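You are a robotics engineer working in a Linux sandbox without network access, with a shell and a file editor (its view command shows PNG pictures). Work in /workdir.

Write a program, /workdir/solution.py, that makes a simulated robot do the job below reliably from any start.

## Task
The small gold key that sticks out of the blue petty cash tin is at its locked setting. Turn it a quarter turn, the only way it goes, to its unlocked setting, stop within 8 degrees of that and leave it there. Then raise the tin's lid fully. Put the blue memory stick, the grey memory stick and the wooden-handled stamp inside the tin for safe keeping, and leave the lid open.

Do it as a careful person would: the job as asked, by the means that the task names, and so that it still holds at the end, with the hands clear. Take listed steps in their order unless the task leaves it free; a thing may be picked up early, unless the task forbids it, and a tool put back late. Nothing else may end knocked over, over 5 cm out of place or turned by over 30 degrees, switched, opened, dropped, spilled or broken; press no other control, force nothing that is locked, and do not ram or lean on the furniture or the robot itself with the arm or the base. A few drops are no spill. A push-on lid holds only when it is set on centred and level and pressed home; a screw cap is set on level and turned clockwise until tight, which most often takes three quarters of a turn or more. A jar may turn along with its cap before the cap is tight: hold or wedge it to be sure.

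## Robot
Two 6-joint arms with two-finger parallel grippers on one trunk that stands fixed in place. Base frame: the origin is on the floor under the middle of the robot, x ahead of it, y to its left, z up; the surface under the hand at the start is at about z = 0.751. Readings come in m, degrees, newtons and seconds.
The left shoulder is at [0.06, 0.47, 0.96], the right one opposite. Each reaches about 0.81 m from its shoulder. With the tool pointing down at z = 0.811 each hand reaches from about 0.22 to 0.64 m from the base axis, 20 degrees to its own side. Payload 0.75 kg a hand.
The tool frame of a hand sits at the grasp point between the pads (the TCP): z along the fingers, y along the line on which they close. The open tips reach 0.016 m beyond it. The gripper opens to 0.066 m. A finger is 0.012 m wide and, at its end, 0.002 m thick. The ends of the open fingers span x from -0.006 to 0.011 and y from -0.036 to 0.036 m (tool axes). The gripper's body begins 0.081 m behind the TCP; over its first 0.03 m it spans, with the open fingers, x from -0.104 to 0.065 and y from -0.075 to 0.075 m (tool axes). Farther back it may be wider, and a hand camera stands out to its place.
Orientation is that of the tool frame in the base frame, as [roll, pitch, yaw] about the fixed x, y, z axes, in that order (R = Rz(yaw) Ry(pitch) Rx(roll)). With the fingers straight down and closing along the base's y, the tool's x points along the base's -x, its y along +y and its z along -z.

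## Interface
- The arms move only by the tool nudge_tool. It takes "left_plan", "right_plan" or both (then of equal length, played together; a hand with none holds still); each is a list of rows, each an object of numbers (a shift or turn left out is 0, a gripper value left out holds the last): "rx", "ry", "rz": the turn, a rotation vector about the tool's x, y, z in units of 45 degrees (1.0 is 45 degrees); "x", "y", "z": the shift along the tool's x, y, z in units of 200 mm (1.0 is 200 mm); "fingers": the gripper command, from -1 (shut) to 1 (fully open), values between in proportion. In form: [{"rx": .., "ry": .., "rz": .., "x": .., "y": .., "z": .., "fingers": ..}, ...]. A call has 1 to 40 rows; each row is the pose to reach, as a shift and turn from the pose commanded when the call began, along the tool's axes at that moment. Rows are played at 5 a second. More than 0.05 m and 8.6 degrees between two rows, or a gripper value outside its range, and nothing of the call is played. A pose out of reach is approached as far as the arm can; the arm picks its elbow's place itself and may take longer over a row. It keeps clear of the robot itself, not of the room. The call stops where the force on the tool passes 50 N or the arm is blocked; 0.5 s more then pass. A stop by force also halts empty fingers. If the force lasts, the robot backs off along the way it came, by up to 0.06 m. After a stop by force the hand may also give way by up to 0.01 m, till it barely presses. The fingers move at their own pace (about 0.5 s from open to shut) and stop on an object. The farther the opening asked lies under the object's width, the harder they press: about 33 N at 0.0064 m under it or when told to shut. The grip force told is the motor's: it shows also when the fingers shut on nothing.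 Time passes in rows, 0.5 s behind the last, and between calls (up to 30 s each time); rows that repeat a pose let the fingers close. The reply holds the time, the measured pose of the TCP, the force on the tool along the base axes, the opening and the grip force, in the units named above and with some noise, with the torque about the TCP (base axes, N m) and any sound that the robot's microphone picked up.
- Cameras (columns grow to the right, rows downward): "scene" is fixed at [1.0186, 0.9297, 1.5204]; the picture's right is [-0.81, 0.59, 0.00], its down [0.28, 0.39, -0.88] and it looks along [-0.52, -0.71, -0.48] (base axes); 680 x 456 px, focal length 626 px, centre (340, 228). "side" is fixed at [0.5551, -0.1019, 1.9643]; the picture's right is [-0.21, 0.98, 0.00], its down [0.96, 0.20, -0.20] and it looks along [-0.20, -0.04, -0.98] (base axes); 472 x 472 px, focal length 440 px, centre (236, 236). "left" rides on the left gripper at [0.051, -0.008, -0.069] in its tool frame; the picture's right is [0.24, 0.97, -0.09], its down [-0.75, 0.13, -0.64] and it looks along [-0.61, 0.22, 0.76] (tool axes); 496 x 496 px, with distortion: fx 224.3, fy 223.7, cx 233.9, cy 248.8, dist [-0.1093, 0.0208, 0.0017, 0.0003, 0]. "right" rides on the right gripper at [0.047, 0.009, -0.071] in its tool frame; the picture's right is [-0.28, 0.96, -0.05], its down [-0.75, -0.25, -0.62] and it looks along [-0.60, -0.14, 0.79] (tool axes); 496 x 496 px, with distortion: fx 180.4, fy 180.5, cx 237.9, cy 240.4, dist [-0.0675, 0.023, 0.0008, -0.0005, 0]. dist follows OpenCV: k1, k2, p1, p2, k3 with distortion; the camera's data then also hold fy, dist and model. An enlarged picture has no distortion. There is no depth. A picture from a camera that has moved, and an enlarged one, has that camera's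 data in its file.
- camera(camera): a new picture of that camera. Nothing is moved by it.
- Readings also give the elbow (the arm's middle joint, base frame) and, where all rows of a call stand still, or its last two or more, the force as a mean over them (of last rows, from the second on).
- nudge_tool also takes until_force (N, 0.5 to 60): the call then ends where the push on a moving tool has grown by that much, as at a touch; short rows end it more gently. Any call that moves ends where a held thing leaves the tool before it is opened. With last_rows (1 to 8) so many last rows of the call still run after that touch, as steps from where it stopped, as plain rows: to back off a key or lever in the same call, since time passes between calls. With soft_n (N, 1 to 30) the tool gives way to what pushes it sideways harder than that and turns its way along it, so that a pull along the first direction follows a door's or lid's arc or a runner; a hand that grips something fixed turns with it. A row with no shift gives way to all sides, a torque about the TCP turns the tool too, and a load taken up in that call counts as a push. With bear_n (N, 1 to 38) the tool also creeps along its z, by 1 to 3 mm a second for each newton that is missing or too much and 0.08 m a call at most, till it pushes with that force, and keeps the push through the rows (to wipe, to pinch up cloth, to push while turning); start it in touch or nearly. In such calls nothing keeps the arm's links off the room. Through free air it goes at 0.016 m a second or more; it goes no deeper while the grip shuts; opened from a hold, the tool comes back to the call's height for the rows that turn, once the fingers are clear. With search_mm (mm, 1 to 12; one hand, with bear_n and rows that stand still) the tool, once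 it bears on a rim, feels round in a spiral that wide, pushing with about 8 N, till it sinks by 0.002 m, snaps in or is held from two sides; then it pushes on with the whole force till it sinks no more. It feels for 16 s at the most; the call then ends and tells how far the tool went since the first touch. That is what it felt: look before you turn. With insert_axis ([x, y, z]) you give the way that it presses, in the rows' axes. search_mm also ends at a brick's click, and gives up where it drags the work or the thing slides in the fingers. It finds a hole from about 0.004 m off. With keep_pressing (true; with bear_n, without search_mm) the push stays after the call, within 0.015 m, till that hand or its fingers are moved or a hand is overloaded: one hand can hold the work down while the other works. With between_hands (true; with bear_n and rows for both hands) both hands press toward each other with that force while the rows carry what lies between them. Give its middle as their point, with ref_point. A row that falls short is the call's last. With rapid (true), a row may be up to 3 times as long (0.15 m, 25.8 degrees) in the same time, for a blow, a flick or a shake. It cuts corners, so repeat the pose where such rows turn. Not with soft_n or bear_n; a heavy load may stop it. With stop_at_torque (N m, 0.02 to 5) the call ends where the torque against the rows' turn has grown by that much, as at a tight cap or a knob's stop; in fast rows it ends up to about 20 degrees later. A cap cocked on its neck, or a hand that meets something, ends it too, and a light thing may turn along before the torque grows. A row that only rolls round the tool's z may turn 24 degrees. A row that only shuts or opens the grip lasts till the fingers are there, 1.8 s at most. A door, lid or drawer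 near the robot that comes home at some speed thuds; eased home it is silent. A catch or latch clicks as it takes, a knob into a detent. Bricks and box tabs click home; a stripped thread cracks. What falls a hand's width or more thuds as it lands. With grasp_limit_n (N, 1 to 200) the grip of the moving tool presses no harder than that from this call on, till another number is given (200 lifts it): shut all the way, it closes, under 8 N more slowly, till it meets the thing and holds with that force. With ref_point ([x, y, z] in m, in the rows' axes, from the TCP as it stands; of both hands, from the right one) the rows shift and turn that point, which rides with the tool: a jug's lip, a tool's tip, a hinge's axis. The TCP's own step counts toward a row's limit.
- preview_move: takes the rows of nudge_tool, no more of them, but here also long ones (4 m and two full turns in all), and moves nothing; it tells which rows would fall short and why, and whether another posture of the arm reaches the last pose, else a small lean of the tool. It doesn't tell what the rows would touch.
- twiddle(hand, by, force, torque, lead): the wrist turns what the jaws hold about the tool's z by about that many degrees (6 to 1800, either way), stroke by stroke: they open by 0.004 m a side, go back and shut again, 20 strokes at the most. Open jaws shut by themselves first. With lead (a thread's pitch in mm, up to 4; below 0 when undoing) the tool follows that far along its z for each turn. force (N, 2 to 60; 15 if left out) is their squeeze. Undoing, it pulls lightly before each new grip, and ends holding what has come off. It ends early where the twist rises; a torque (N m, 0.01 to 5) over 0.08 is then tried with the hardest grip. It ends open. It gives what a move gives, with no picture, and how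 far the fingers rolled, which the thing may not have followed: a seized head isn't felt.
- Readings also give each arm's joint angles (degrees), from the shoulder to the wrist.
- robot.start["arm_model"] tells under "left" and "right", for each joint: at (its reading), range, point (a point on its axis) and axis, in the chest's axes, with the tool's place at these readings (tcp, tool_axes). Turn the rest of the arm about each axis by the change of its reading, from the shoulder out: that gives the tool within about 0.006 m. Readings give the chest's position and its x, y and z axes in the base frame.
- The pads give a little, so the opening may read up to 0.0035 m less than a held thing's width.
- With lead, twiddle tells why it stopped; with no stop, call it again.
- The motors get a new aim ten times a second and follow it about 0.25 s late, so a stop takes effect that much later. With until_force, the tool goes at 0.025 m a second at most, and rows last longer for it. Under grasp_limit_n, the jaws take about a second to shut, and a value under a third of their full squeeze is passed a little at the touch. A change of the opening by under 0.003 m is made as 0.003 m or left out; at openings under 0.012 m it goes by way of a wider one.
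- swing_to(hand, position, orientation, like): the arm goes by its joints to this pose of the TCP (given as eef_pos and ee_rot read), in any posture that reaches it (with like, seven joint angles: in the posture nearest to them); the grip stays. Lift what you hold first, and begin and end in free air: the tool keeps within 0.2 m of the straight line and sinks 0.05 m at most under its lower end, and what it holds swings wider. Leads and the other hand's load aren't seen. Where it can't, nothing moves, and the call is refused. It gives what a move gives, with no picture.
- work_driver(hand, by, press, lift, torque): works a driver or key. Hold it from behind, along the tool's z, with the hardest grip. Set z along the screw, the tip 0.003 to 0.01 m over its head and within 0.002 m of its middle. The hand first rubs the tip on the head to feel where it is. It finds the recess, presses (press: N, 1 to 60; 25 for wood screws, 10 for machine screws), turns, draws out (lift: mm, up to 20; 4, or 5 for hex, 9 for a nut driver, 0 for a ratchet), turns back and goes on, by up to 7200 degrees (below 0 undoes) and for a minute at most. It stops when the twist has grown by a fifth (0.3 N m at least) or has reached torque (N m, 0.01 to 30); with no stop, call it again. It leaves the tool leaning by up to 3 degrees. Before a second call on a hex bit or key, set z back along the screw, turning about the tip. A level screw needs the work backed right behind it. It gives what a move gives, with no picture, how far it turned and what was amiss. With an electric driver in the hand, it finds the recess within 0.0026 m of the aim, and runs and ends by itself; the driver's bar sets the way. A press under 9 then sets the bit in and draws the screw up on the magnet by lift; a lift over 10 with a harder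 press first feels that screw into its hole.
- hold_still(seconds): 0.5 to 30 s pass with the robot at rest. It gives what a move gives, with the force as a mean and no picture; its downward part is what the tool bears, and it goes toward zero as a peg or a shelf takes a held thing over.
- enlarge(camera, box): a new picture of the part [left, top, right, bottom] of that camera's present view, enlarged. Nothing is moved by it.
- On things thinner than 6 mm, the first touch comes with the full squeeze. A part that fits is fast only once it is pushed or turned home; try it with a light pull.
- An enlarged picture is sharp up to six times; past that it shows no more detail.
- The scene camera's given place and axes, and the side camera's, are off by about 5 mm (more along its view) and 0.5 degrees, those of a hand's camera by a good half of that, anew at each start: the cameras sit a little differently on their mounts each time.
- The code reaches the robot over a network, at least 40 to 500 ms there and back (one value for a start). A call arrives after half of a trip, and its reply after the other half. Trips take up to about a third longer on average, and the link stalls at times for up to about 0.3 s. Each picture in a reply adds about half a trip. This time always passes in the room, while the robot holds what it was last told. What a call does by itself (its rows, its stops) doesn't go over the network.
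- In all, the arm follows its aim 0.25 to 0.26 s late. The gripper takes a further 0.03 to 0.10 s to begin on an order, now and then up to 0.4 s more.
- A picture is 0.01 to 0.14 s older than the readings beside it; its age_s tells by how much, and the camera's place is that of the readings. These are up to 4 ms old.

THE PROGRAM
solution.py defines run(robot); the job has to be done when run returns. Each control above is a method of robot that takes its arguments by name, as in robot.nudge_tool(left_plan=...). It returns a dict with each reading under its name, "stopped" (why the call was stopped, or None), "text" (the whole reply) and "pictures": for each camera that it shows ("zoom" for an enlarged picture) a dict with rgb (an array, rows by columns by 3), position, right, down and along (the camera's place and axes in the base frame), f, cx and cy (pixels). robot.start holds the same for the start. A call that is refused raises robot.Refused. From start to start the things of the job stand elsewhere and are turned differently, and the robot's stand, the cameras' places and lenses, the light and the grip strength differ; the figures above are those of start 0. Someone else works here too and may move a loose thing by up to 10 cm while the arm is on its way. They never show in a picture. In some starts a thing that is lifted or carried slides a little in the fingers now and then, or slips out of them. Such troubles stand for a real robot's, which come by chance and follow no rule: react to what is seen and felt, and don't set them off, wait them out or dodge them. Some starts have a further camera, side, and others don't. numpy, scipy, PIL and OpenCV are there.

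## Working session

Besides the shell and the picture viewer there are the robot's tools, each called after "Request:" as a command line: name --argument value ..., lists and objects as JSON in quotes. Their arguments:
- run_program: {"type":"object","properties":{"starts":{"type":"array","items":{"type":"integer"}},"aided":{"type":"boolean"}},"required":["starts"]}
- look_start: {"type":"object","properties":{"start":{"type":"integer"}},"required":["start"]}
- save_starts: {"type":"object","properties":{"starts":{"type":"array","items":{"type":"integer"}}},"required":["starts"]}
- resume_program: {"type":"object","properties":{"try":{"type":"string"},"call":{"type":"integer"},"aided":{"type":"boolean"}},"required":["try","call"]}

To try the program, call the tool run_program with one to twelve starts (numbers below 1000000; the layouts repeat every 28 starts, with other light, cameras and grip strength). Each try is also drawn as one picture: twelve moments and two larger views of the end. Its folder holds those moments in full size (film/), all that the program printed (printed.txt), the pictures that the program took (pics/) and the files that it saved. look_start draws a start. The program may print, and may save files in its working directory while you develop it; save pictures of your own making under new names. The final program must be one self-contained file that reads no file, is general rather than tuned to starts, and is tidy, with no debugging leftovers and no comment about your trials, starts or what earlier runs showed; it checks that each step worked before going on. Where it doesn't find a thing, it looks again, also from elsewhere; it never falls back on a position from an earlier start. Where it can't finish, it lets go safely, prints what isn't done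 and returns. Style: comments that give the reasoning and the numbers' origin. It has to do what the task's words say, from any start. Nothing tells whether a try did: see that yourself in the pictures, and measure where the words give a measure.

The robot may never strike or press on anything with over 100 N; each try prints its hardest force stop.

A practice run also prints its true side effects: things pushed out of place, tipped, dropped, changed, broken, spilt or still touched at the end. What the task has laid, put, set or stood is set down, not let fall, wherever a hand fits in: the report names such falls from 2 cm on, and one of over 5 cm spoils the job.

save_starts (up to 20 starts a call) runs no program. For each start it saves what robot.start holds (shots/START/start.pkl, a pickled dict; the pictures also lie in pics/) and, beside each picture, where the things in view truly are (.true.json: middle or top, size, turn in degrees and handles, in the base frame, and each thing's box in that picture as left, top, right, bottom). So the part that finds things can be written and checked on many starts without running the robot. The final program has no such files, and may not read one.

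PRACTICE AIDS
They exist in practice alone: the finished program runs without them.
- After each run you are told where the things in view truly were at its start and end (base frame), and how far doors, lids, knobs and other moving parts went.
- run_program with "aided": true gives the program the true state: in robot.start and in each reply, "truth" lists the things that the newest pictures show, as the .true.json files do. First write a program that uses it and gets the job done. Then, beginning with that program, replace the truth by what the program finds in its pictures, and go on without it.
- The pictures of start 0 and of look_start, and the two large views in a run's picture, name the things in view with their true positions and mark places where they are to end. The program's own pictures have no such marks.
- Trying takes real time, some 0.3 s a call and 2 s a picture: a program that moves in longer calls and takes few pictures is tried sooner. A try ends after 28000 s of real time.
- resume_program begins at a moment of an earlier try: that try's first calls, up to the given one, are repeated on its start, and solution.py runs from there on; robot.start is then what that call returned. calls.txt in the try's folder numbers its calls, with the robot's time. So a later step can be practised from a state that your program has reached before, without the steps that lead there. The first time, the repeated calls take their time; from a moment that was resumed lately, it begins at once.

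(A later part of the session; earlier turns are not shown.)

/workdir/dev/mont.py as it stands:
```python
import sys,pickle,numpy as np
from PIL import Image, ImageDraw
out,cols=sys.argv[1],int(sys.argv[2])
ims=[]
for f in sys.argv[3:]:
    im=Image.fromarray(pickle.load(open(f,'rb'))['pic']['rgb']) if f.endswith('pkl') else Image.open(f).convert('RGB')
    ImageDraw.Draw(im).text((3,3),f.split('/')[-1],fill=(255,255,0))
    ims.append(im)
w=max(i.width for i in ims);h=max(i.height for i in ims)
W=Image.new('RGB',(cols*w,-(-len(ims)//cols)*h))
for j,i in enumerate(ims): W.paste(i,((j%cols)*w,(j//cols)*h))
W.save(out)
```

```bash
cd /workdir; cat > dev/lib1.py <<'E'
import numpy as np, cv2, pickle, json, warnings
warnings.filterwarnings('ignore')
from scipy.spatial.transform import Rotation as Rot
np.set_printoptions(precision=4, suppress=True, linewidth=200)
UP = np.array([0, 0, 1.0])
def unit(v):
    v = np.asarray(v, float); return v / np.linalg.norm(v)
def rot(axis, deg):
    return Rot.from_rotvec(unit(axis) * np.radians(deg)).as_matrix()
def rotvec(R):
    return np.degrees(Rot.from_matrix(R).as_rotvec())
def frame(z, x):
    z = unit(z); x = unit(np.asarray(x, float) - z * np.dot(x, z))
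    return np.column_stack([x, np.cross(z, x), z])
def project(pic, P):
    d = np.asarray(P, float) - pic['position']
    x, y = d @ pic['right'] / (d @ pic['along']), d @ pic['down'] / (d @ pic['along'])
    if pic.get('dist') is not None:
        k1,k2,p1,p2,k3 = pic['dist']; r2=x*x+y*y; g=1+k1*r2+k2*r2*r2+k3*r2**3
        x,y = x*g+2*p1*x*y+p2*(r2+2*x*x), y*g+p1*(r2+2*y*y)+2*p2*x*y
    return np.stack([pic['cx'] + pic['f'] * x, pic['cy'] + pic.get('fy', pic['f']) * y], -1)
J6 = [0, 1, 3, 4, 5, 6]
SAG = np.array([0, 0.155, 0.10, 0.46, 0.6, 0])
FRIC = np.array([0.17, 0.64, 0.45, 0.2, 0.3, 0.2])
FRICG = np.array([0, 0.055, 0, 0.04, 0, 0])
LOG = []
class Arm:
    def __init__(s, robot, side):
        s.robot, s.side = robot, side
        s.truth = {}
        m = robot.start['arm_model'][side]
        c = np.array([0, 0, 0.96])
        s.at = np.array(m['at'])[J6]; s.range = np.array(m['range'])[J6]
        s.pt = np.array(m['point'])[J6] + c; s.ax = np.array([unit(m['axis'][j]) for j in J6])
        s.tcp = np.array(m['tcp']) + c
        U, _, V = np.linalg.svd(np.array(m['tool_axes']).T); s.R0 = U @ V
        s.take(robot.start)
        s.cp, s.cR = s.p.copy(), s.R.copy()
        s.gp, s.gR = s.p.copy(), s.R.copy()
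    def fk(s, q, full=False):
        R, t = np.eye(3), np.zeros(3); pts, axs = [], []
        for a, p, d in zip(s.ax, s.pt, np.radians(q - s.at)):
            pts.append(R @ p + t); axs.append(R @ a)
            Q = cv2.Rodrigues(a * d)[0]
            t = t + R @ (p - Q @ p); R = R @ Q
        if full: return R @ s.tcp + t, R @ s.R0, np.array(pts), np.array(axs)
        return R @ s.tcp + t, R @ s.R0
    def ik(s, p, R, q):
        q = np.array(q, float)
        for i in range(50):
            P, Q, pts, axs = s.fk(q, True)
            e = np.r_[p - P, 0.2 * Rot.from_matrix(R @ Q.T).as_rotvec()]
            if np.linalg.norm(e) < 1e-6: break
            J = np.vstack([np.cross(axs, P - pts).T, 0.2 * axs.T])
            d = np.linalg.solve(J.T @ J + 1e-5 * np.eye(6), J.T @ e)
            q += np.degrees(d * min(1, 0.3 / np.abs(d).max()))
        return q
    def grav(s, q):
        P, R, pts, axs = s.fk(q, True)
        ms = [(0.85, pts[2], 2), (0.6, pts[4], 3), (0.9, P - 0.10 * R[:, 2], 6)]
        return np.array([sum(9.81 * m * np.cross(c - pts[j], UP) @ axs[j] for m, c, k in ms if j < k) for j in range(6)])
    def take(s, r):
        s.r = r
        g = lambda k: r[s.side + '_' + k]
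        if s.side + '_eef_pos' in r:
            s.p = np.array(g('eef_pos')); s.R = Rot.from_euler('xyz', g('ee_rot'), degrees=True).as_matrix()
            s.q = s.ik(s.p, s.R, np.array(g('joint angles'))[J6]); s.F = np.array(g('wrist_force')); s.T = np.array(g('torque')); s.w = g('grip_width'); s.gf = g('finger_force')
        for t in r.get('truth', []) or []:
            s.truth[t['name']] = t
        return r
    def show(s, tag=''):
        print(f"[{tag}] t={s.r.get('t')} p={s.p} err_mm={((s.p-s.gp)*1000).round(1)} errR={rotvec(s.gR.T@s.R).round(1)} q={s.q.round(0)} F={s.F} T={s.T} w={s.w} gf={s.gf} stop={s.r['stopped']}", [l for l in s.r['text'].split('\n') if not l.startswith(('left','right','chest','t:'))])
    def play(s, poses, width=None, extra=0, **kw):
        rows = []; q = s.q; q0 = q
        for p, R in poses:
            qn = s.ik(p, R, q); way = np.clip((qn - q) / 0.08, -1, 1); q = qn
            G = s.grav(q)
            qc = q + SAG * G + (FRIC + FRICG * abs(G)) * way + extra
            P, Q = s.fk(qc)
            d = s.cR.T @ (P - s.cp) / 0.2; w = rotvec(s.cR.T @ Q) / 45
            row = dict(x=d[0], y=d[1], z=d[2], rx=w[0], ry=w[1], rz=w[2])
            if width is not None: row['fingers'] = np.clip(width / 0.033 - 1, -1, 1)
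            rows.append({k: float(v) for k, v in row.items()})
        r = s.take(s.robot.nudge_tool(**{s.side + '_plan': rows}, **kw))
        s.gp, s.gR = poses[-1]
        if r['stopped']: s.cp, s.cR = s.p.copy(), s.R.copy(); s.gp, s.gR = s.p, s.R
        else: s.cp, s.cR = P, Q
        LOG.append(dict(q0=q0, qd=q, qc=qc, qm=s.q, way=way, G=G, stopped=r['stopped'], n=len(rows)))
        return r
    def move(s, p=None, R=None, step=0.02, turn=5, width=None, **kw):
        p = s.gp if p is None else np.asarray(p, float); R = s.gR if R is None else R
        w = rotvec(s.R.T @ R)
        n = int(max(1, np.ceil(np.linalg.norm(p - s.p) / step), np.ceil(np.linalg.norm(w) / turn)))
        poses = [(s.p + (p - s.p) * k / n, s.R @ Rot.from_rotvec(np.radians(w) * k / n).as_matrix()) for k in range(1, n + 1)]
        for i in range(0, len(poses), 40):
            r = s.play(poses[i:i + 40], width, **kw)
            if r['stopped']: break
        return r
    def grip(s, width, **kw):
        return s.take(s.robot.nudge_tool(**{s.side + '_plan': [{'fingers': float(np.clip(width / 0.033 - 1, -1, 1))}]}, **kw))
    def swing(s, p, R, like=None):
        kw = {} if like is None else dict(like=[float(v) for v in like])
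        r = s.take(s.robot.swing_to(hand=s.side, position=[float(v) for v in p], orientation=[float(v) for v in Rot.from_matrix(R).as_euler('xyz', degrees=True)], **kw))
        s.cp, s.cR = np.array(p, float), R.copy(); s.gp, s.gR = s.cp, s.cR
        return r
    def snap(s, cam, name, box=None):
        r = s.robot.camera(camera=cam) if box is None else s.robot.enlarge(camera=cam, box=[int(b) for b in box])
        s.take(r)
        pic = r['pictures']['zoom' if box is not None else cam]
        pickle.dump(dict(pic=pic, p=s.p, R=s.R, q=s.q, w=s.w, truth=dict(s.truth), now=r.get('truth'), cam=cam), open(name + '.pkl', 'wb'))
        return pic
    def zoom(s, name, P, h, cam='scene'):
        u, v = project(s.robot.start['pictures'][cam], P)
        pic = s.snap(cam, name, [u - h, v - h, u + h, v + h]); T = s.truth
        print(name, 'lock', T['petty cash tin lock']['now'], 'lid', T['petty cash tin lid']['now'], 'tin', T['petty cash tin']['centre'], T['petty cash tin']['yaw'], T['petty cash tin']['tilt'])
E
cat > dev/e4.py <<'E'
def run(robot):
    a = Arm(robot, 'left')
    T = a.truth
    key = np.array(T['petty cash key']['centre']); n = unit(T['petty cash tin lock']['axis'])
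    piv = np.array(T['petty cash tin lid']['pivot']); ax = unit(T['petty cash tin lid']['axis'])
    c = np.array(T['petty cash tin']['centre'])
    a.zoom('shut_scene', c + UP * 0.02, 62); a.zoom('shut_side', c, 70, 'side')
    R = frame(-n, -UP)
    Rl = frame(-n * np.cos(np.radians(55)) - UP * np.sin(np.radians(55)), -UP)
    a.swing(key + n * 0.13 + UP * 0.10, Rl); a.show('swing')
    a.move(key + n * 0.06, R, width=0.03); a.show('pre')
    a.move(); a.show('pre')
    a.move(key + n * 0.016, step=0.008); a.show('at')
    a.move(); a.show('at')
    a.grip(0, grasp_limit_n=25); a.show('shut')
    a.move(R=rot(n, 90) @ R); a.show('turn')
    a.zoom('zt', key, 38)
    for k in range(5):
        a.move(R=rot(n, 95 + 5 * k) @ R); a.show('turn%d' % k)
        a.zoom('zt%d' % k, key, 38)
    R1 = rot(n, 90) @ R
    a.grip(0.016); a.show('open')
    a.move(key + n * 0.05, step=0.01); a.show('back')
    a.zoom('z2', key, 38)
    a.move(key + n * 0.05 + UP * 0.013, R1, width=0); a.show('up')
    a.snap('left', 'h5z', [100, 80, 340, 320])
    p0 = key + n * 0.009 + UP * 0.013
    a.move(p0, step=0.008); a.show('under')
    a.snap('left', 'h6z', [100, 80, 340, 320])
    a.zoom('z3', key, 38)
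    tip = p0 - n * 0.016 + UP * 0.009
    def at(deg, tilt=0):
        Q = rot(ax, tilt) @ R1
        return piv + rot(ax, deg) @ (tip - piv) - Q[:, 2] * 0.016, Q
    a.play([at(d) for d in np.arange(0, 21, 2)]); a.show('lift')
    a.zoom('z4', c + UP * 0.05, 70)
    a.snap('left', 'h7z', [100, 80, 340, 320])
    a.play([at(d) for d in [18, 16, 14]]); a.show('lower')
    a.zoom('z5', c + UP * 0.05, 70)
    pickle.dump(LOG, open('log.pkl', 'wb'))
E
cat dev/lib1.py dev/e4.py > solution.py
```

```text
(no output)
```

Request:
run_program --starts '[0]' --aided true

```text
start 0: the program ran to its end; ended at 35 s after 33 calls; force stops 0; side effects: cash box lid is still touched; picture: runs/006_start0/film.png
truly, at the start (base frame, m): petty cash tin lock middle [0.529, 0.09, 0.889], turned to 0.0 degrees (shut 0.0, open 90.0); petty cash tin lid middle [0.535, 0.02, 0.931], turned to -0.0 degrees (shut 0.0, open 105.0); backup memory stick middle [0.429, 0.224, 0.755], turned 93.0 degrees; archive memory stick middle [0.678, 0.212, 0.755], turned 91.0 degrees; petty cash tin middle [0.535, 0.017, 0.881], turned -174.0 degrees; paid stamp middle [0.303, 0.22, 0.79], turned 86.0 degrees; petty cash key middle [0.527, 0.108, 0.888], turned -174.0 degrees; laptop lid middle [0.553, -0.583, 0.876], turned to 116.3 degrees (shut 0.0, open 116.0)
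truly, at the end (base frame, m): petty cash tin lock middle [0.529, 0.09, 0.887], turned to 90.0 degrees (shut 0.0, open 90.0); petty cash tin lid middle [0.535, 0.012, 0.951], turned to 13.1 degrees (shut 0.0, open 105.0); backup memory stick middle [0.429, 0.224, 0.755], turned 93.0 degrees; cash box top [0.535, 0.016, 0.859], turned -174.0 degrees; archive memory stick middle [0.678, 0.212, 0.755], turned 91.0 degrees; petty cash tin middle [0.535, 0.016, 0.881], turned -174.0 degrees; paid stamp middle [0.303, 0.22, 0.79], turned 86.0 degrees; petty cash key middle [0.526, 0.107, 0.888], turned 5.0 degrees; coin middle [0.524, 0.045, 0.86], turned -80.0 degrees; coin middle [0.568, 0.045, 0.86], turned -127.0 degrees; coin middle [0.492, 0.037, 0.86], turned -33.0 degrees; coin middle [0.611, 0.054, 0.86], turned -174.0 degrees; coin middle [0.533, -0.011, 0.86], turned 155.0 degrees; coin middle [0.577, -0.002, 0.86], turned 108.0 degrees; coin middle [0.489, -0.01, 0.86], turned -158.0 degrees; ream of paper middle [0.533, 0.002, 0.829], turned -175.0 degrees
truly, parts that move: petty cash tin lock turns from 0 (shut) to 90 (open) degrees: 0 at the start, 0 to 90 on the way, 90 at the end; petty cash tin lid turns from 0 (shut) to 105 (open) degrees: -0 at the start, -0 to 17.8 on the way, 13.1 at the end; laptop lid turns from 0 (shut) to 116 (open) degrees: 116.3 at the start, 116.3 to 116.3 on the way, 116.3 at the end
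 88. 108.  74. -45.] F=[0.7 1.  0.1] T=[ 0.05 -0.03  0.09] w=0.0008 gf=29.1 stop=None []
zt0 lock 81.3 lid -0.0 tin [0.535, 0.017, 0.881] -174.0 0
[turn1] t=18.2 p=[0.5255 0.1241 0.888 ] err_mm=[0.1 0.2 0. ] errR=[-0.2  0.   0.4] q=[ 18.  49.  88. 108.  74. -40.] F=[ 5.9 -1.9 -0.7] T=[ 0.33 -0.07  0.08] w=0.0008 gf=29.3 stop=None []
zt1 lock 86.2 lid -0.0 tin [0.535, 0.017, 0.881] -174.0 0
[turn2] t=19.5 p=[0.5254 0.1241 0.888 ] err_mm=[-0.   0.2  0. ] errR=[-0.2  0.   0.5] q=[ 18.  49.  88. 108.  74. -36.] F=[ 0.7 -0.8  0. ] T=[ 0.33 -0.12  0.31] w=0.0008 gf=29.0 stop=None []
zt2 lock 90.0 lid -0.0 tin [0.535, 0.017, 0.881] -174.0 0
[turn3] t=20.8 p=[0.5251 0.1241 0.8879] err_mm=[-0.3  0.2 -0.1] errR=[-0.1  0.   0.9] q=[ 18.  49.  88. 108.  74. -31.] F=[0.7 0.  1.5] T=[ 0.35 -0.16  0.13] w=0.0008 gf=29.4 stop=None []
zt3 lock 90.0 lid -0.0 tin [0.535, 0.017, 0.881] -174.0 0
[turn4] t=22.3 p=[0.5242 0.1241 0.8876] err_mm=[-1.2  0.2 -0.4] errR=[-0.1  0.3  1. ] q=[ 18.  50.  88. 108.  74. -26.] F=[-6.   3.5  1.6] T=[ 0.03 -0.23 -0.18] w=0.0011 gf=30.4 stop=None []
zt4 lock 90.0 lid -0.0 tin [0.534, 0.017, 0.881] -174.0 0
[open] t=23.6 p=[0.5245 0.124  0.8884] err_mm=[-0.9  0.1  0.4] errR=[ 0.1  0.3 -0.1] q=[ 18.  50.  88. 108.  74. -25.] F=[-6.7  2.7  3.1] T=[ 0.44 -0.03  0.16] w=0.0162 gf=0.0 stop=None []
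[back] t=25.1 p=[0.5212 0.1566 0.8872] err_mm=[-0.8 -1.2 -0.8] errR=[ 0.1  0.3 -0.2] q=[ 15.  48.  92. 106.  77. -26.] F=[ 16.5  -4.8 -11.4] T=[0.28 0.09 0.38] w=0.0162 gf=0.1 stop=None []
z2 lock 90.0 lid -0.0 tin [0.534, 0.017, 0.881] -174.0 0
[up] t=27.1 p=[0.5206 0.1574 0.8996] err_mm=[-1.4 -0.4 -1.4] errR=[-0.1  0.3 -0.1] q=[ 14.  46.  92. 105.  77. -50.] F=[ 15.9  -3.8 -11.1] T=[-0.13 -0.05 -0.35] w=0.0 gf=15.9 stop=None []
[under] t=29.2 p=[0.5261 0.1174 0.9022] err_mm=[-0.   0.4  1.2] errR=[ 0.3  0.1 -0.2] q=[ 19.  48.  88. 108.  73. -48.] F=[-16.3   6.2   6.9] T=[-0.15 -0.1  -0.38] w=0.0 gf=15.5 stop=None []
z3 lock 90.0 lid -0.0 tin [0.534, 0.017, 0.881] -174.0 0
[lift] t=32.5 p=[0.5274 0.1079 0.9624] err_mm=[ 0.2  1.5 -6. ] errR=[-0.5  0.  -0.3] q=[ 20.  41.  87. 106.  70. -41.] F=[ -2.6   4.1 -11.8] T=[-0.36  0.01 -0.22] w=0.0 gf=15.5 stop=None []
z4 lock 90.0 lid 17.8 tin [0.535, 0.016, 0.881] -174.0 0
[lower] t=34.3 p=[0.526  0.1122 0.9492] err_mm=[-0.6  0.5 -2.1] errR=[-0.1  0.2  0.1] q=[ 20.  42.  88. 107.  71. -43.] F=[ 3.9 -2.9  3.6] T=[ 0.48 -0.02  0.21] w=0.0 gf=14.9 stop=None []
z5 lock 90.0 lid 13.1 tin [0.535, 0.016, 0.881] -174.0 0
```

```bash
cd /workdir; R=runs/006_start0; head -12 $R/printed.txt | cut -c1-190; python3 dev/mont.py dev/v.png 3 $R/shut_scene.pkl $R/z3.pkl $R/z4.pkl $R/shut_side.pkl $R/h6z.pkl $R/h7z.pkl
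```

```text
shut_scene lock 0.0 lid -0.0 tin [0.535, 0.017, 0.881] -174.0 0
shut_side lock 0.0 lid -0.0 tin [0.535, 0.017, 0.881] -174.0 0
[swing] t=3.0 p=[0.5128 0.2371 0.9853] err_mm=[-1.3 -0.3 -2.7] errR=[0.3 0.6 0. ] q=[ 15.  22.  81.  35.  68. -80.] F=[ 3.9 -1.2  6.1] T=[ 0.16  0.29 -0.2 ] w=0.0661 gf=0.1 stop=None []
[pre] t=6.0 p=[0.5199 0.1676 0.8896] err_mm=[-1.1 -0.1  1.6] errR=[0.2 0.  0.2] q=[  13.   47.   93.  105.   78. -142.] F=[-15.3   3.5   7. ] T=[0.37 0.06 0.12] w=0.03 gf=0.1 stop=None []
[pre] t=6.9 p=[0.5215 0.1678 0.8894] err_mm=[0.5 0.1 1.4] errR=[ 0.1 -0.4  0.1] q=[  13.   48.   93.  105.   78. -142.] F=[-12.    4.3   7.5] T=[-0.12 -0.03 -0.3 ] w=0.03 gf=0.0 stop=None []
[at] t=8.8 p=[0.525  0.1243 0.8893] err_mm=[-0.4  0.4  1.3] errR=[ 0.  0. -0.] q=[  18.   49.   88.  108.   74. -140.] F=[-15.8   6.    7.4] T=[-0.21 -0.12 -0.38] w=0.03 gf=0.0 stop=None []
[at] t=9.6 p=[0.5255 0.124  0.8892] err_mm=[0.1 0.1 1.2] errR=[-0.1 -0.1  0.1] q=[  18.   49.   88.  108.   74. -140.] F=[-13.3   4.3   7.8] T=[0.37 0.03 0.22] w=0.03 gf=0.0 stop=None []
[shut] t=11.1 p=[0.5254 0.124  0.8892] err_mm=[-0.   0.1  1.2] errR=[ 0.  -0.1  0. ] q=[  18.   49.   88.  108.   74. -140.] F=[-15.3   4.4   6.2] T=[-0.07  0.   -0.03] w=0.0008 gf=29.5 stop
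[turn] t=15.6 p=[0.5256 0.1241 0.8883] err_mm=[0.2 0.2 0.3] errR=[-0.1  0.   0.7] q=[ 18.  49.  88. 108.  74. -51.] F=[ 5.9 -1.  -3.5] T=[-0.06 -0.05  0.03] w=0.0008 gf=29.1 stop=None []
zt lock 75.9 lid -0.0 tin [0.535, 0.017, 0.881] -174.0 0
[turn0] t=16.8 p=[0.5256 0.1241 0.8882] err_mm=[0.2 0.2 0.2] errR=[-0.2  0.   0.2] q=[ 18.  49.  88. 108.  74. -45.] F=[0.7 1.  0.1] T=[ 0.05 -0.03  0.09] w=0.0008 gf=29.1 stop=None []
zt0 lock 81.3 lid -0.0 tin [0.535, 0.017, 0.881] -174.0 0
```

View /workdir/dev/v.png

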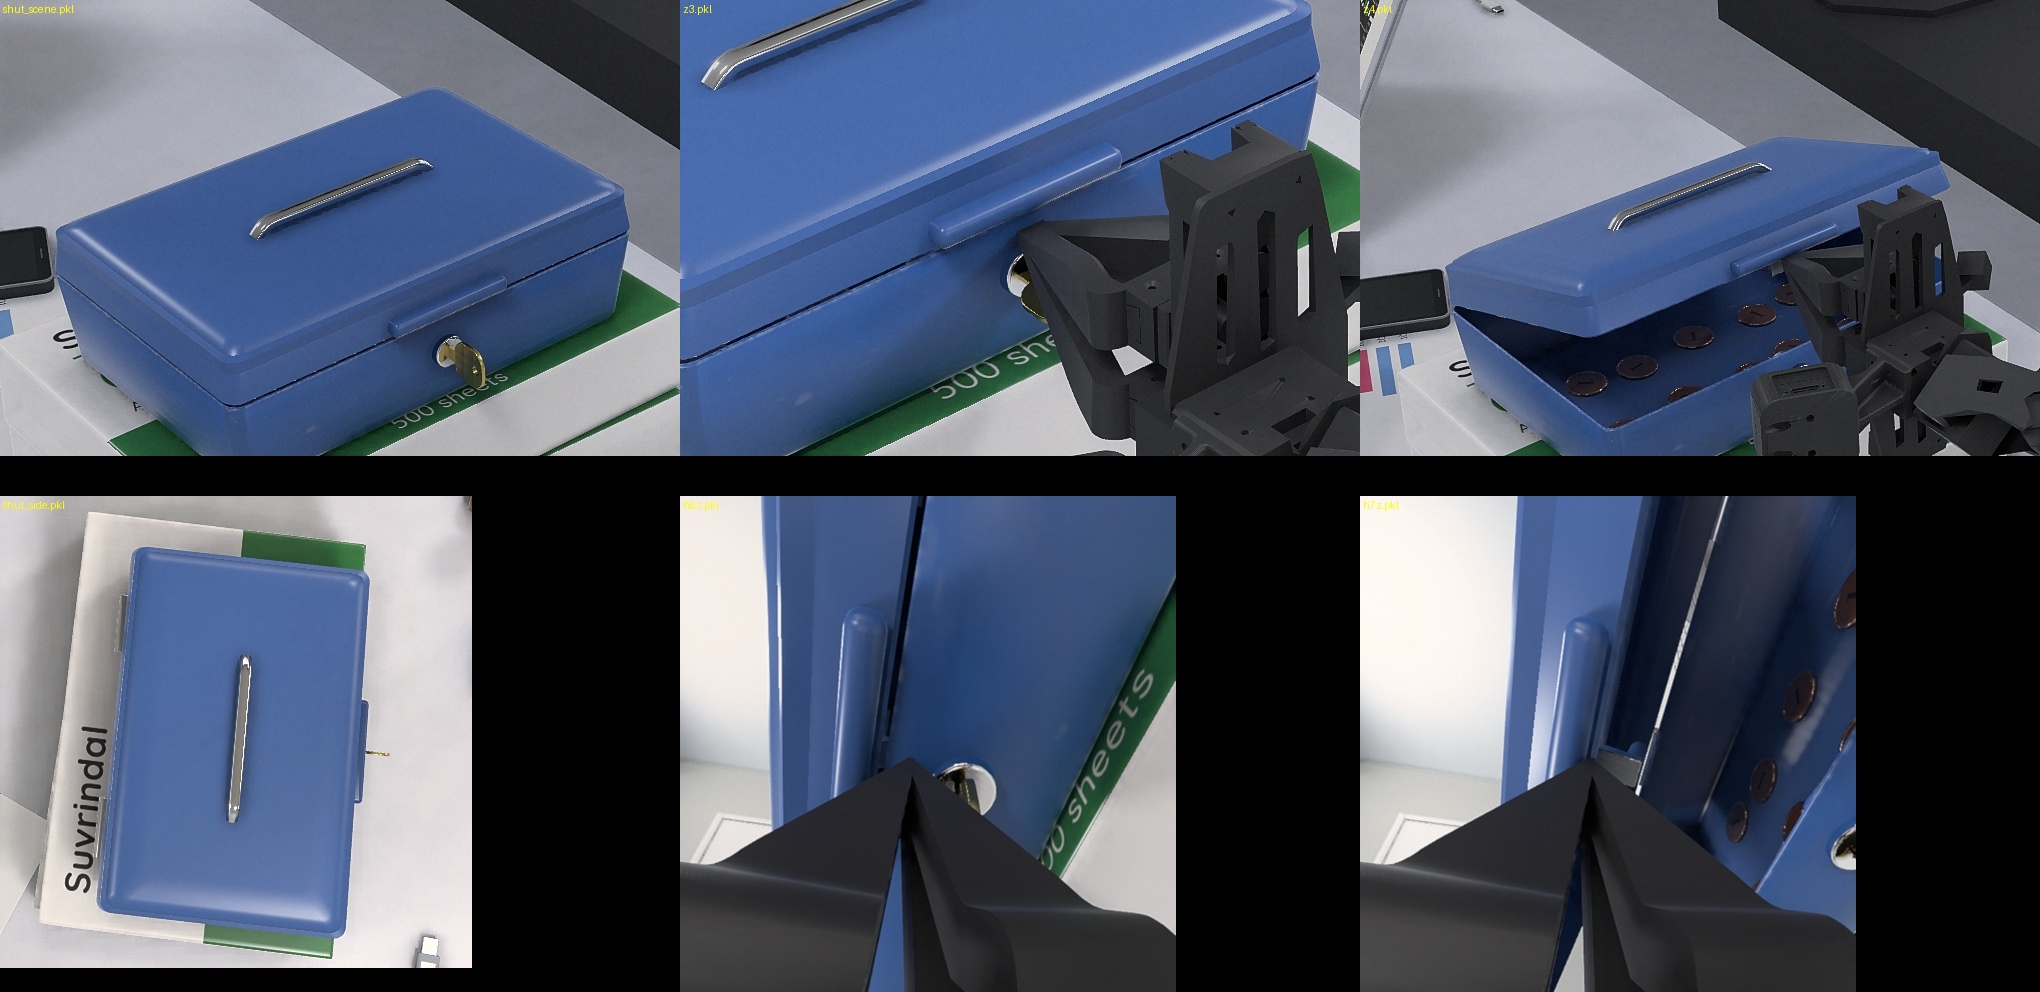

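```bash
cd /workdir; cat > dev/e5.py <<'E'
def run(robot):
    a = Arm(robot, 'left')
    T = a.truth
    n = unit(T['petty cash tin lock']['axis']); key = np.array(T['petty cash tin lock']['pivot']) + 0.021 * n
    piv = np.array(T['petty cash tin lid']['pivot']); ax = unit(T['petty cash tin lid']['axis'])
    c = np.array(T['petty cash tin']['centre'])
    a.zoom('shut_scene', c + UP * 0.01, 70); a.zoom('shut_side', c, 100, 'side')
    R = frame(-n, -UP)
    Rl = frame(-n * np.cos(np.radians(55)) - UP * np.sin(np.radians(55)), -UP)
    a.swing(key + n * 0.13 + UP * 0.10, Rl); a.show('swing')
    a.snap('left', 'h0z', [40, 20, 380, 360])
    a.move(key + n * 0.06, R); a.show('pre')
    a.snap('left', 'h1z', [0, 0, 420, 420])
    a.move(key + n * 0.016, step=0.008, width=0.03); a.show('at')
    a.snap('left', 'h2z', [100, 80, 340, 320])
    a.grip(0, grasp_limit_n=25); a.show('shut')
    a.move(R=rot(n, 90) @ R); a.show('turn')
    a.zoom('zt', key, 38)
    a.move(R=rot(n, 106) @ R); a.show('turn')
    a.zoom('zt', key, 38)
    R1 = rot(n, 90) @ R
    a.grip(0.016); a.show('open')
    a.move(key + n * 0.05, step=0.01); a.show('back')
    a.move(key + n * 0.05 + UP * 0.013 - ax * 0.022, R1, width=0); a.show('up')
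    a.snap('left', 'h5z', [0, 0, 420, 420])
    p0 = key + n * 0.008 + UP * 0.013 - ax * 0.022
    a.move(p0, step=0.008); a.show('under')
    a.snap('left', 'h6z', [100, 80, 340, 320])
    def at(deg):
        r = np.interp(deg, [8, 25, 60], [0.1695, 0.150, 0.14]); up = np.interp(deg, [8, 25, 60, 80], [0.001, -0.002, 0.018, 0.022])
        u = np.interp(deg, [45, 70], [-0.022, -0.07])
        Q = rot(UP, np.interp(deg, [25, 80], [0, 25])) @ rot(ax, np.interp(deg, [8, 30, 60], [0, 15, 0])) @ R1
        return piv + u * ax + rot(ax, deg) @ (r * n + up * UP) - Q[:, 2] * 0.016, Q
    a.play([at(d) for d in np.arange(0, 31, 2)]); a.show('lift')
    a.zoom('z30', c + UP * 0.08, 90)
    a.play([at(d) for d in np.arange(32, 61, 2)]); a.show('lift')
    a.zoom('z60', c + UP * 0.08, 90)
    a.snap('left', 'h7z', [0, 0, 420, 420])
    for d in range(65, 101, 5):
        a.play([at(d - 3.3), at(d - 1.6), at(d)]); a.show('lift%d' % d)
        a.zoom('z%d' % d, c + UP * 0.08, 90)
    a.move(key + n * 0.05 + UP * 0.19, R1)
    a.move(key + n * 0.15 + UP * 0.17, Rl, width=0.066)
    a.zoom('open_scene', c + UP * 0.07, 90); a.zoom('open_side', c - n * 0.03, 100, 'side')
    a.snap('left', 'h8z', [0, 0, 420, 420])
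    pickle.dump(LOG, open('log.pkl', 'wb'))
E
cat dev/lib1.py dev/e5.py > solution.py
```

```text
(no output)
```

Request:
run_program --starts '[9,23]' --aided true

```text
start 9: the program ran to its end; ended at 50 s after 45 calls; force stops 0; side effects: cash box was pushed out of place; picture: runs/007_start9/film.png
truly, at the start (base frame, m): petty cash tin lock middle [0.438, 0.062, 0.881], turned to 0.0 degrees (shut 0.0, open 90.0); petty cash tin lid middle [0.442, -0.009, 0.923], turned to -0.0 degrees (shut 0.0, open 105.0); backup memory stick middle [0.355, 0.141, 0.746], turned 93.0 degrees; archive memory stick middle [0.606, 0.174, 0.746], turned 92.0 degrees; petty cash tin middle [0.442, -0.011, 0.873], turned -177.0 degrees; paid stamp middle [0.304, 0.214, 0.781], turned 108.0 degrees; petty cash key middle [0.437, 0.08, 0.879], turned -177.0 degrees; laptop lid middle [0.496, -0.616, 0.868], turned to 116.3 degrees (shut 0.0, open 116.0)
truly, at the end (base frame, m): petty cash tin lock middle [0.414, 0.004, 0.879], turned to 90.0 degrees (shut 0.0, open 90.0); petty cash tin lid middle [0.434, -0.065, 0.923], turned to -0.0 degrees (shut 0.0, open 105.0); backup memory stick middle [0.355, 0.141, 0.746], turned 93.0 degrees; archive memory stick middle [0.606, 0.174, 0.746], turned 92.0 degrees; petty cash tin middle [0.435, -0.067, 0.873], turned -162.0 degrees; paid stamp middle [0.304, 0.214, 0.781], turned 108.0 degrees; petty cash key middle [0.407, 0.02, 0.879], turned 17.0 degrees; lid middle [0.751, 0.247, 0.952], turned 115.0 degrees; ream of paper middle [0.457, -0.032, 0.82], turned -173.0 degrees; laptop lid middle [0.496, -0.616, 0.868], turned to 116.3 degrees (shut 0.0, open 116.0); water bottle middle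 [0.751, 0.247, 0.849], turned 115.0 degrees; ream of paper middle [0.457, -0.032, 0.768], turned -175.0 degrees; mug middle [0.738, 0.066, 0.791], turned -116.0 degrees
truly, parts that move: petty cash tin lock turns from 0 (shut) to 90 (open) degrees: 0 at the start, 0 to 90 on the way, 90 at the end; petty cash tin lid turns from 0 (shut) to 105 (open) degrees: -0 at the start, -0 to 46.7 on the way, -0 at the end; laptop lid turns from 0 (shut) to 116 (open) degrees: 116.3 at the start, 116.3 to 116.3 on the way, 116.3 at the end; calculator divide key slides from 0 (shut) to 2 (open) mm: -0 at the start, -0 to -0 on the way, -0 at the end
F=[-1.1  5.6 -9. ] T=[-0.28  0.09 -0.23] w=0.0 gf=0.0 stop=None []
z30 lock 90.0 lid 24.5 tin [0.447, -0.035, 0.873] -175.0 0
[lift] t=29.8 p=[ 0.3921 -0.0268  1.0305] err_mm=[ 4.7  3.2 -0.7] errR=[ 0.  -0.5 -0.2] q=[ 49.  23. 105. 147.  43. -64.] F=[-7.1 13.   4. ] T=[0.43 0.08 0.17] w=0.0 gf=0.1 stop=None []
z60 lock 90.0 lid 46.7 tin [0.437, -0.064, 0.873] -164.0 0
[lift65] t=31.3 p=[ 0.3781 -0.0442  1.0367] err_mm=[ 0.3 -1.   0.8] errR=[0.2 0.2 0.1] q=[ 53.  22. 104. 154.  40. -69.] F=[-1.1  5.  -6.7] T=[-0.35 -0.17 -0.2 ] w=0.0 gf=0.1 stop=None ['heard: click']
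z65 lock 90.0 lid -0.0 tin [0.435, -0.067, 0.873] -162.0 0
[lift70] t=32.7 p=[ 0.367  -0.0563  1.0401] err_mm=[-1.3  0.4  0.7] errR=[ 0.3  0.2 -0.1] q=[ 56.  22. 104. 162.  38. -76.] F=[-6.8 13.2  1.6] T=[-0.33 -0.19 -0.17] w=0.0 gf=0.0 stop=None []
z70 lock 90.0 lid -0.0 tin [0.435, -0.067, 0.873] -162.0 0
[lift75] t=34.1 p=[ 0.3688 -0.0702  1.0431] err_mm=[ 0.4 -0.1  1.4] errR=[ 0.5  0.2 -0.2] q=[ 58.  24. 101. 169.  35. -81.] F=[-7.4 14.9  1.4] T=[-0.34 -0.27 -0.09] w=0.0 gf=0.0 stop=None []
z75 lock 90.0 lid -0.0 tin [0.435, -0.067, 0.873] -162.0 0
[lift80] t=35.6 p=[ 0.3702 -0.0837  1.0445] err_mm=[1.7 0.  1.8] errR=[ 0.5  0.7 -0. ] q=[ 60.  26.  97. 174.  33. -85.] F=[-7.4 14.7  0.8] T=[-0.35 -0.23 -0.05] w=0.0 gf=0.1 stop=None []
z80 lock 90.0 lid -0.0 tin [0.435, -0.067, 0.873] -162.0 0
[lift85] t=37.0 p=[ 0.3721 -0.0952  1.045 ] err_mm=[3.  0.9 2.6] errR=[ 0.5  0.6 -0.1] q=[ 60.  27.  94. 175.  32. -86.] F=[-6.9 15.6  1.3] T=[-0.32 -0.25 -0.07] w=0.0 gf=0.1 stop=None []
z85 lock 90.0 lid -0.0 tin [0.435, -0.067, 0.873] -162.0 0
[lift90] t=38.3 p=[ 0.3718 -0.1027  1.0441] err_mm=[2.1 5.6 3.1] errR=[ 0.5  0.7 -0.1] q=[ 61.  28.  92. 176.  31. -87.] F=[-7.3 16.6  1.1] T=[-0.34 -0.22 -0.08] w=0.0 gf=0.0 stop=None []
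z90 lock 90.0 lid -0.0 tin [0.435, -0.067, 0.873] -162.0 0
[lift95] t=39.7 p=[ 0.3728 -0.114   1.0412] err_mm=[2.5 6.4 2.7] errR=[ 0.4  1.3 -0. ] q=[ 61.  30.  90. 175.  30. -86.] F=[-8.1 17.   1.1] T=[-0.38 -0.19 -0.03] w=0.0 gf=0.1 stop=None []
z95 lock 90.0 lid -0.0 tin [0.435, -0.067, 0.873] -162.0 0
[lift100] t=41.0 p=[ 0.3742 -0.1256  1.0374] err_mm=[3.3 6.7 2.3] errR=[ 0.4  1.6 -0.1] q=[ 62.  32.  87. 175.  29. -86.] F=[-7.9 15.9  0. ] T=[-0.37 -0.2  -0.03] w=0.0 gf=0.0 stop=None []
z100 lock 90.0 lid -0.0 tin [0.435, -0.067, 0.873] -162.0 0
open_scene lock 90.0 lid -0.0 tin [0.435, -0.067, 0.873] -162.0 0
open_side lock 90.0 lid -0.0 tin [0.435, -0.067, 0.873] -162.0 0

start 23: the program ran to its end; ended at 61 s after 45 calls; force stops 0; side effects: none; picture: runs/007_start23/film.png
truly, at the start (base frame, m): petty cash tin lock middle [0.475, 0.123, 0.894], turned to 0.0 degrees (shut 0.0, open 90.0); petty cash tin lid middle [0.482, 0.053, 0.936], turned to -0.0 degrees (shut 0.0, open 105.0); backup memory stick middle [0.36, 0.204, 0.759], turned 97.0 degrees; archive memory stick middle [0.638, 0.209, 0.759], turned 93.0 degrees; petty cash tin middle [0.482, 0.05, 0.886], turned -174.0 degrees; paid stamp middle [0.299, 0.275, 0.794], turned -129.0 degrees; petty cash key middle [0.472, 0.141, 0.892], turned -174.0 degrees; laptop lid middle [0.555, -0.568, 0.881], turned to 116.3 degrees (shut 0.0, open 116.0)
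truly, at the end (base frame, m): petty cash tin lock middle [0.484, 0.1, 0.894], turned to 0.0 degrees (shut 0.0, open 90.0); petty cash tin lid middle [0.49, 0.029, 0.936], turned to -0.0 degrees (shut 0.0, open 105.0); backup memory stick middle [0.36, 0.204, 0.759], turned 97.0 degrees; archive memory stick middle [0.638, 0.209, 0.759], turned 93.0 degrees; petty cash tin middle [0.491, 0.027, 0.886], turned -174.0 degrees; paid stamp middle [0.299, 0.275, 0.794], turned -129.0 degrees; petty cash key middle [0.481, 0.118, 0.892], turned 8.0 degrees; ream of paper middle [0.497, 0.015, 0.833], turned -171.0 degrees; laptop lid middle [0.555, -0.568, 0.881], turned to 116.3 degrees (shut 0.0, open 116.0); lid middle [0.833, 0.36, 0.965], turned 92.0 degrees; pen pot middle [0.749, 0.319, 0.807], turned 174.0 degrees; ream of paper middle [0.497, 0.015, 0.781], turned -173.0 degrees; water bottle middle [0.833, 0.36, 0.862], turned 92.0 degrees
truly, parts that move: petty cash tin lock turns from 0 (shut) to 90 (open) degrees: 0 at the start, 0 to 0.3 on the way, 0 at the end; petty cash tin lid turns from 0 (shut) to 105 (open) degrees: -0 at the start, -0 to 0.2 on the way, -0 at the end; laptop lid turns from 0 (shut) to 116 (open) degrees: 116.3 at the start, 116.3 to 116.3 on the way, 116.3 at the end; calculator power-off key slides from 0 (shut) to 2 (open) mm: -0 at the start, -0 to -0 on the way, -0 at the end; calculator divide key slides from 0 (shut) to 2 (open) mm: -0 at the start, -0 to -0 on the way, -0 at the end; calculator root key slides from 0 (shut) to 2 (open) mm: -0 at the start, -0 to -0 on the way, -0 at the end
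5.  97.  55. -33.] F=[ -0.8   3.1 -11.9] T=[-0.24  0.05 -0.15] w=0.0 gf=25.3 stop=None []
z30 lock 0.0 lid -0.0 tin [0.491, 0.027, 0.886] -174.0 0
[lift] t=34.7 p=[0.4296 0.0283 1.0444] err_mm=[ 0.5 -0.6  0.2] errR=[-0.  -0.   0.1] q=[ 41.  19. 109. 139.  45. -59.] F=[ 2.3 -1.6  5.3] T=[-0.12 -0.14 -0.22] w=0.0 gf=26.0 stop=None []
z60 lock 0.0 lid -0.0 tin [0.491, 0.027, 0.886] -174.0 0
[lift65] t=37.0 p=[0.4212 0.0152 1.049 ] err_mm=[ 1.  -0.1  0.1] errR=[ 0.1  0.2 -0.2] q=[ 44.  18. 108. 145.  42. -63.] F=[-0.6  2.1 -8.8] T=[-0.25 -0.16 -0.22] w=0.0 gf=26.5 stop=None []
z65 lock 0.0 lid -0.0 tin [0.491, 0.027, 0.886] -174.0 0
[lift70] t=38.9 p=[0.4118 0.0013 1.0514] err_mm=[ 0.4  0.  -1. ] errR=[ 0.1  0.3 -0.1] q=[ 48.  18. 108. 153.  39. -68.] F=[-3.   5.6 -5.9] T=[-0.25 -0.18 -0.22] w=0.0 gf=26.2 stop=None []
z70 lock 0.0 lid -0.0 tin [0.491, 0.027, 0.886] -174.0 0
[lift75] t=40.8 p=[ 0.4123 -0.0122  1.0534] err_mm=[ 0.2 -0.1 -1.3] errR=[ 0.2  0.3 -0.1] q=[ 50.  19. 106. 160.  37. -73.] F=[-9.1 13.4  0.7] T=[-0.25 -0.23 -0.16] w=0.0 gf=25.8 stop=None []
z75 lock 0.0 lid -0.0 tin [0.491, 0.027, 0.886] -174.0 0
[lift80] t=42.6 p=[ 0.4129 -0.0256  1.055 ] err_mm=[-0.   0.1 -0.7] errR=[ 0.1  0.3 -0.1] q=[ 52.  20. 103. 167.  34. -79.] F=[-9.  13.8  0. ] T=[-0.26 -0.2  -0.11] w=0.0 gf=26.4 stop=None []
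z80 lock 0.0 lid -0.0 tin [0.491, 0.027, 0.886] -174.0 0
[lift85] t=44.5 p=[ 0.415  -0.0376  1.0548] err_mm=[ 0.9  0.4 -0.6] errR=[ 0.1  0.3 -0.1] q=[ 53.  22. 101. 168.  33. -80.] F=[-8.9 14.1 -0.2] T=[-0.24 -0.24 -0.1 ] w=0.0 gf=25.0 stop=None []
z85 lock 0.0 lid -0.0 tin [0.491, 0.027, 0.886] -174.0 0
[lift90] t=46.4 p=[ 0.4154 -0.0501  1.054 ] err_mm=[0.  0.1 0. ] errR=[ 0.1  0.3 -0. ] q=[ 54.  24.  98. 169.  32. -81.] F=[-9.7 14.9 -0.1] T=[-0.26 -0.21 -0.11] w=0.0 gf=25.6 stop=None []
z90 lock 0.0 lid -0.0 tin [0.491, 0.027, 0.886] -174.0 0
[lift95] t=48.3 p=[ 0.4163 -0.0622  1.0522] err_mm=[-0.3  0.   0.7] errR=[-0.   0.3 -0.1] q=[ 55.  26.  95. 171.  31. -82.] F=[-9.6 15.  -0.5] T=[-0.24 -0.21 -0.1 ] w=0.0 gf=25.8 stop=None []
z95 lock 0.0 lid -0.0 tin [0.491, 0.027, 0.886] -174.0 0
[lift100] t=50.2 p=[ 0.4171 -0.0734  1.0485] err_mm=[-0.7  0.6  0.4] errR=[0.  0.3 0. ] q=[ 55.  27.  93. 172.  30. -83.] F=[-9.1 16.4  0.6] T=[-0.26 -0.21 -0.11] w=0.0 gf=25.4 stop=None []
z100 lock 0.0 lid -0.0 tin [0.491, 0.027, 0.886] -174.0 0
open_scene lock 0.0 lid -0.0 tin [0.491, 0.027, 0.886] -174.0 0
open_side lock 0.0 lid -0.0 tin [0.491, 0.027, 0.886] -174.0 0
```

```bash
cd /workdir; A=runs/007_start9; R=runs/007_start23; sed -n 3,14p $R/printed.txt | cut -c1-200; python3 dev/mont.py dev/v.png 4 $A/h2z.pkl $A/h6z.pkl $A/z30.pkl $A/z60.pkl $R/h2z.pkl $R/h5z.pkl $R/zt.pkl $R/z30.pkl;  python3 -c "
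from PIL import Image
im=Image.open('dev/v.png'); im.resize((im.width*3//4,im.height*3//4)).save('dev/v.png')"; python3 - <<'E'
import json,glob,numpy as np
for i in range(28):
    T={}
    for f in glob.glob(f'/workdir/shots/{i}/pics/*.true.json'):
        for t in json.load(open(f))['things']: T[t['name']]=t
    l=T.get('petty cash tin lock')
    print(i,l and (l['axis'],l['shut_open']),end='; ')
E
```

```text
[swing] t=3.6 p=[0.4593 0.2702 0.9904] err_mm=[-0.5 -0.  -1.6] errR=[0.3 0.3 0.1] q=[ 13.  10.  97.  36.  66. -85.] F=[ 3.1 -0.2  7.1] T=[ 0.12  0.27 -0.2 ] w=0.066 gf=0.0 stop=None []
[pre] t=7.3 p=[0.466  0.1999 0.8923] err_mm=[-0.9 -0.7  0.3] errR=[ 0.4 -0.  -0.2] q=[  10.   40.  109.  104.   82. -150.] F=[-12.4   3.4   6.5] T=[0.28 0.07 0.06] w=0.066 gf=0.0 stop=None []
[at] t=9.8 p=[0.4711 0.1558 0.892 ] err_mm=[-0.2 -1.   0. ] errR=[ 0.5 -0.1 -0.1] q=[  16.   42.  105.  108.   78. -149.] F=[-13.3   5.2   6.6] T=[-0.21 -0.1  -0.28] w=0.0299 gf=0.0 stop=None []
[shut] t=12.2 p=[0.4709 0.1545 0.8916] err_mm=[-0.4 -2.3 -0.4] errR=[ 0.3 -0.2 -0. ] q=[  17.   42.  105.  109.   78. -149.] F=[-7.   3.8  3.5] T=[-0.29 -0.06 -0.25] w=0.0008 gf=33.0 stop=None []
[turn] t=16.7 p=[0.472  0.1564 0.894 ] err_mm=[ 0.7 -0.4  2. ] errR=[0.5 0.1 0.6] q=[ 16.  42. 105. 109.  79. -60.] F=[12.3 -3.  -5.9] T=[ 0.14 -0.13 -0.02] w=0.0008 gf=32.8 stop=None []
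zt lock 0.2 lid -0.0 tin [0.491, 0.048, 0.886] -174.0 0
[turn] t=18.7 p=[0.4724 0.1566 0.8952] err_mm=[ 1.1 -0.2  3.2] errR=[0.5 0.1 0.3] q=[ 16.  42. 105. 109.  79. -43.] F=[11. -5. -4.] T=[-0.03 -0.03  0.16] w=0.0018 gf=32.2 stop=None []
zt lock -0.0 lid -0.0 tin [0.49, 0.049, 0.886] -175.0 0
[open] t=20.2 p=[0.4722 0.1572 0.8935] err_mm=[0.9 0.4 1.5] errR=[ 0.  -0.1  0. ] q=[ 16.  42. 105. 109.  78. -43.] F=[ 8.5 -2.4 -4.5] T=[-0.33  0.04 -0.07] w=0.0159 gf=0.0 stop=None []
[back] t=21.8 p=[0.4674 0.1904 0.8929] err_mm=[-0.5 -0.2  0.9] errR=[ 0.1  0.4 -0.1] q=[ 12.  41. 108. 105.  81. -44.] F=[ 14.2  -3.6 -11.1] T=[0.25 0.12 0.25] w=0.0159 gf=0.0 stop=None []
[up] t=23.4 p=[0.445  0.188  0.9059] err_mm=[-1.  -0.4  0.9] errR=[ 0.1 -0.  -0.3] q=[ 13.  36. 114. 106.  81. -61.] F=[ 13.3  -1.7 -10.4] T=[-0.22 -0.03 -0.26] w=0.0 gf=26.1 stop=None []
[under] t=25.9 p=[0.4501 0.1463 0.9051] err_mm=[-0.1 -0.3  0.1] errR=[ 0.1  0.2 -0. ] q=[ 19.  38. 110. 111.  78. -60.] F=[-12.5   5.5   6.4] T=[-0.2  -0.1  -0.31] w=0.0 gf=25.4 stop=None []
0 ([-0.1, 1.0, 0.0], [0.0, 90.0]); 1 ([-0.06, 1.0, 0.0], [0.0, 90.0]); 2 ([-0.16, 0.99, 0.0], [0.0, 90.0]); 3 ([0.08, 1.0, 0.0], [0.0, 90.0]); 4 ([-0.69, 0.72, 0.0], [0.0, 90.0]); 5 ([0.09, 1.0, 0.0], [0.0, 90.0]); 6 ([-0.09, 1.0, 0.0], [0.0, 90.0]); 7 ([0.05, 1.0, 0.0], [0.0, 90.0]); 8 ([0.04, 1.0, 0.0], [0.0, 90.0]); 9 ([-0.05, 1.0, 0.0], [0.0, 90.0]); 10 ([0.1, 1.0, 0.0], [0.0, 90.0]); 11 ([-0.03, 1.0, 0.0], [0.0, 90.0]); 12 ([-0.7, 0.72, 0.0], [0.0, 90.0]); 13 None; 14 ([-0.03, 1.0, 0.0], [0.0, 90.0]); 15 ([-0.03, 1.0, 0.0], [0.0, 90.0]); 16 ([-0.07, 1.0, 0.0], [0.0, 90.0]); 17 ([-0.16, 0.99, 0.0], [0.0, 90.0]); 18 ([0.07, 1.0, 0.0], [0.0, 90.0]); 19 ([0.18, 0.98, 0.0], [0.0, 90.0]); 20 ([-0.02, 1.0, 0.0], [0.0, 90.0]); 21 ([0.04, 1.0, 0.0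], [0.0, 90.0]); 22 ([0.16, 0.99, 0.0], [0.0, 90.0]); 23 ([-0.1, 0.99, 0.0], [0.0, 90.0]); 24 ([0.0, 1.0, 0.0], [0.0, 90.0]); 25 ([-0.05, 1.0, 0.0], [0.0, 90.0]); 26 ([0.03, 1.0, 0.0], [0.0, 90.0]); 27 ([0.0, 1.0, 0.0], [0.0, 90.0]); 
```

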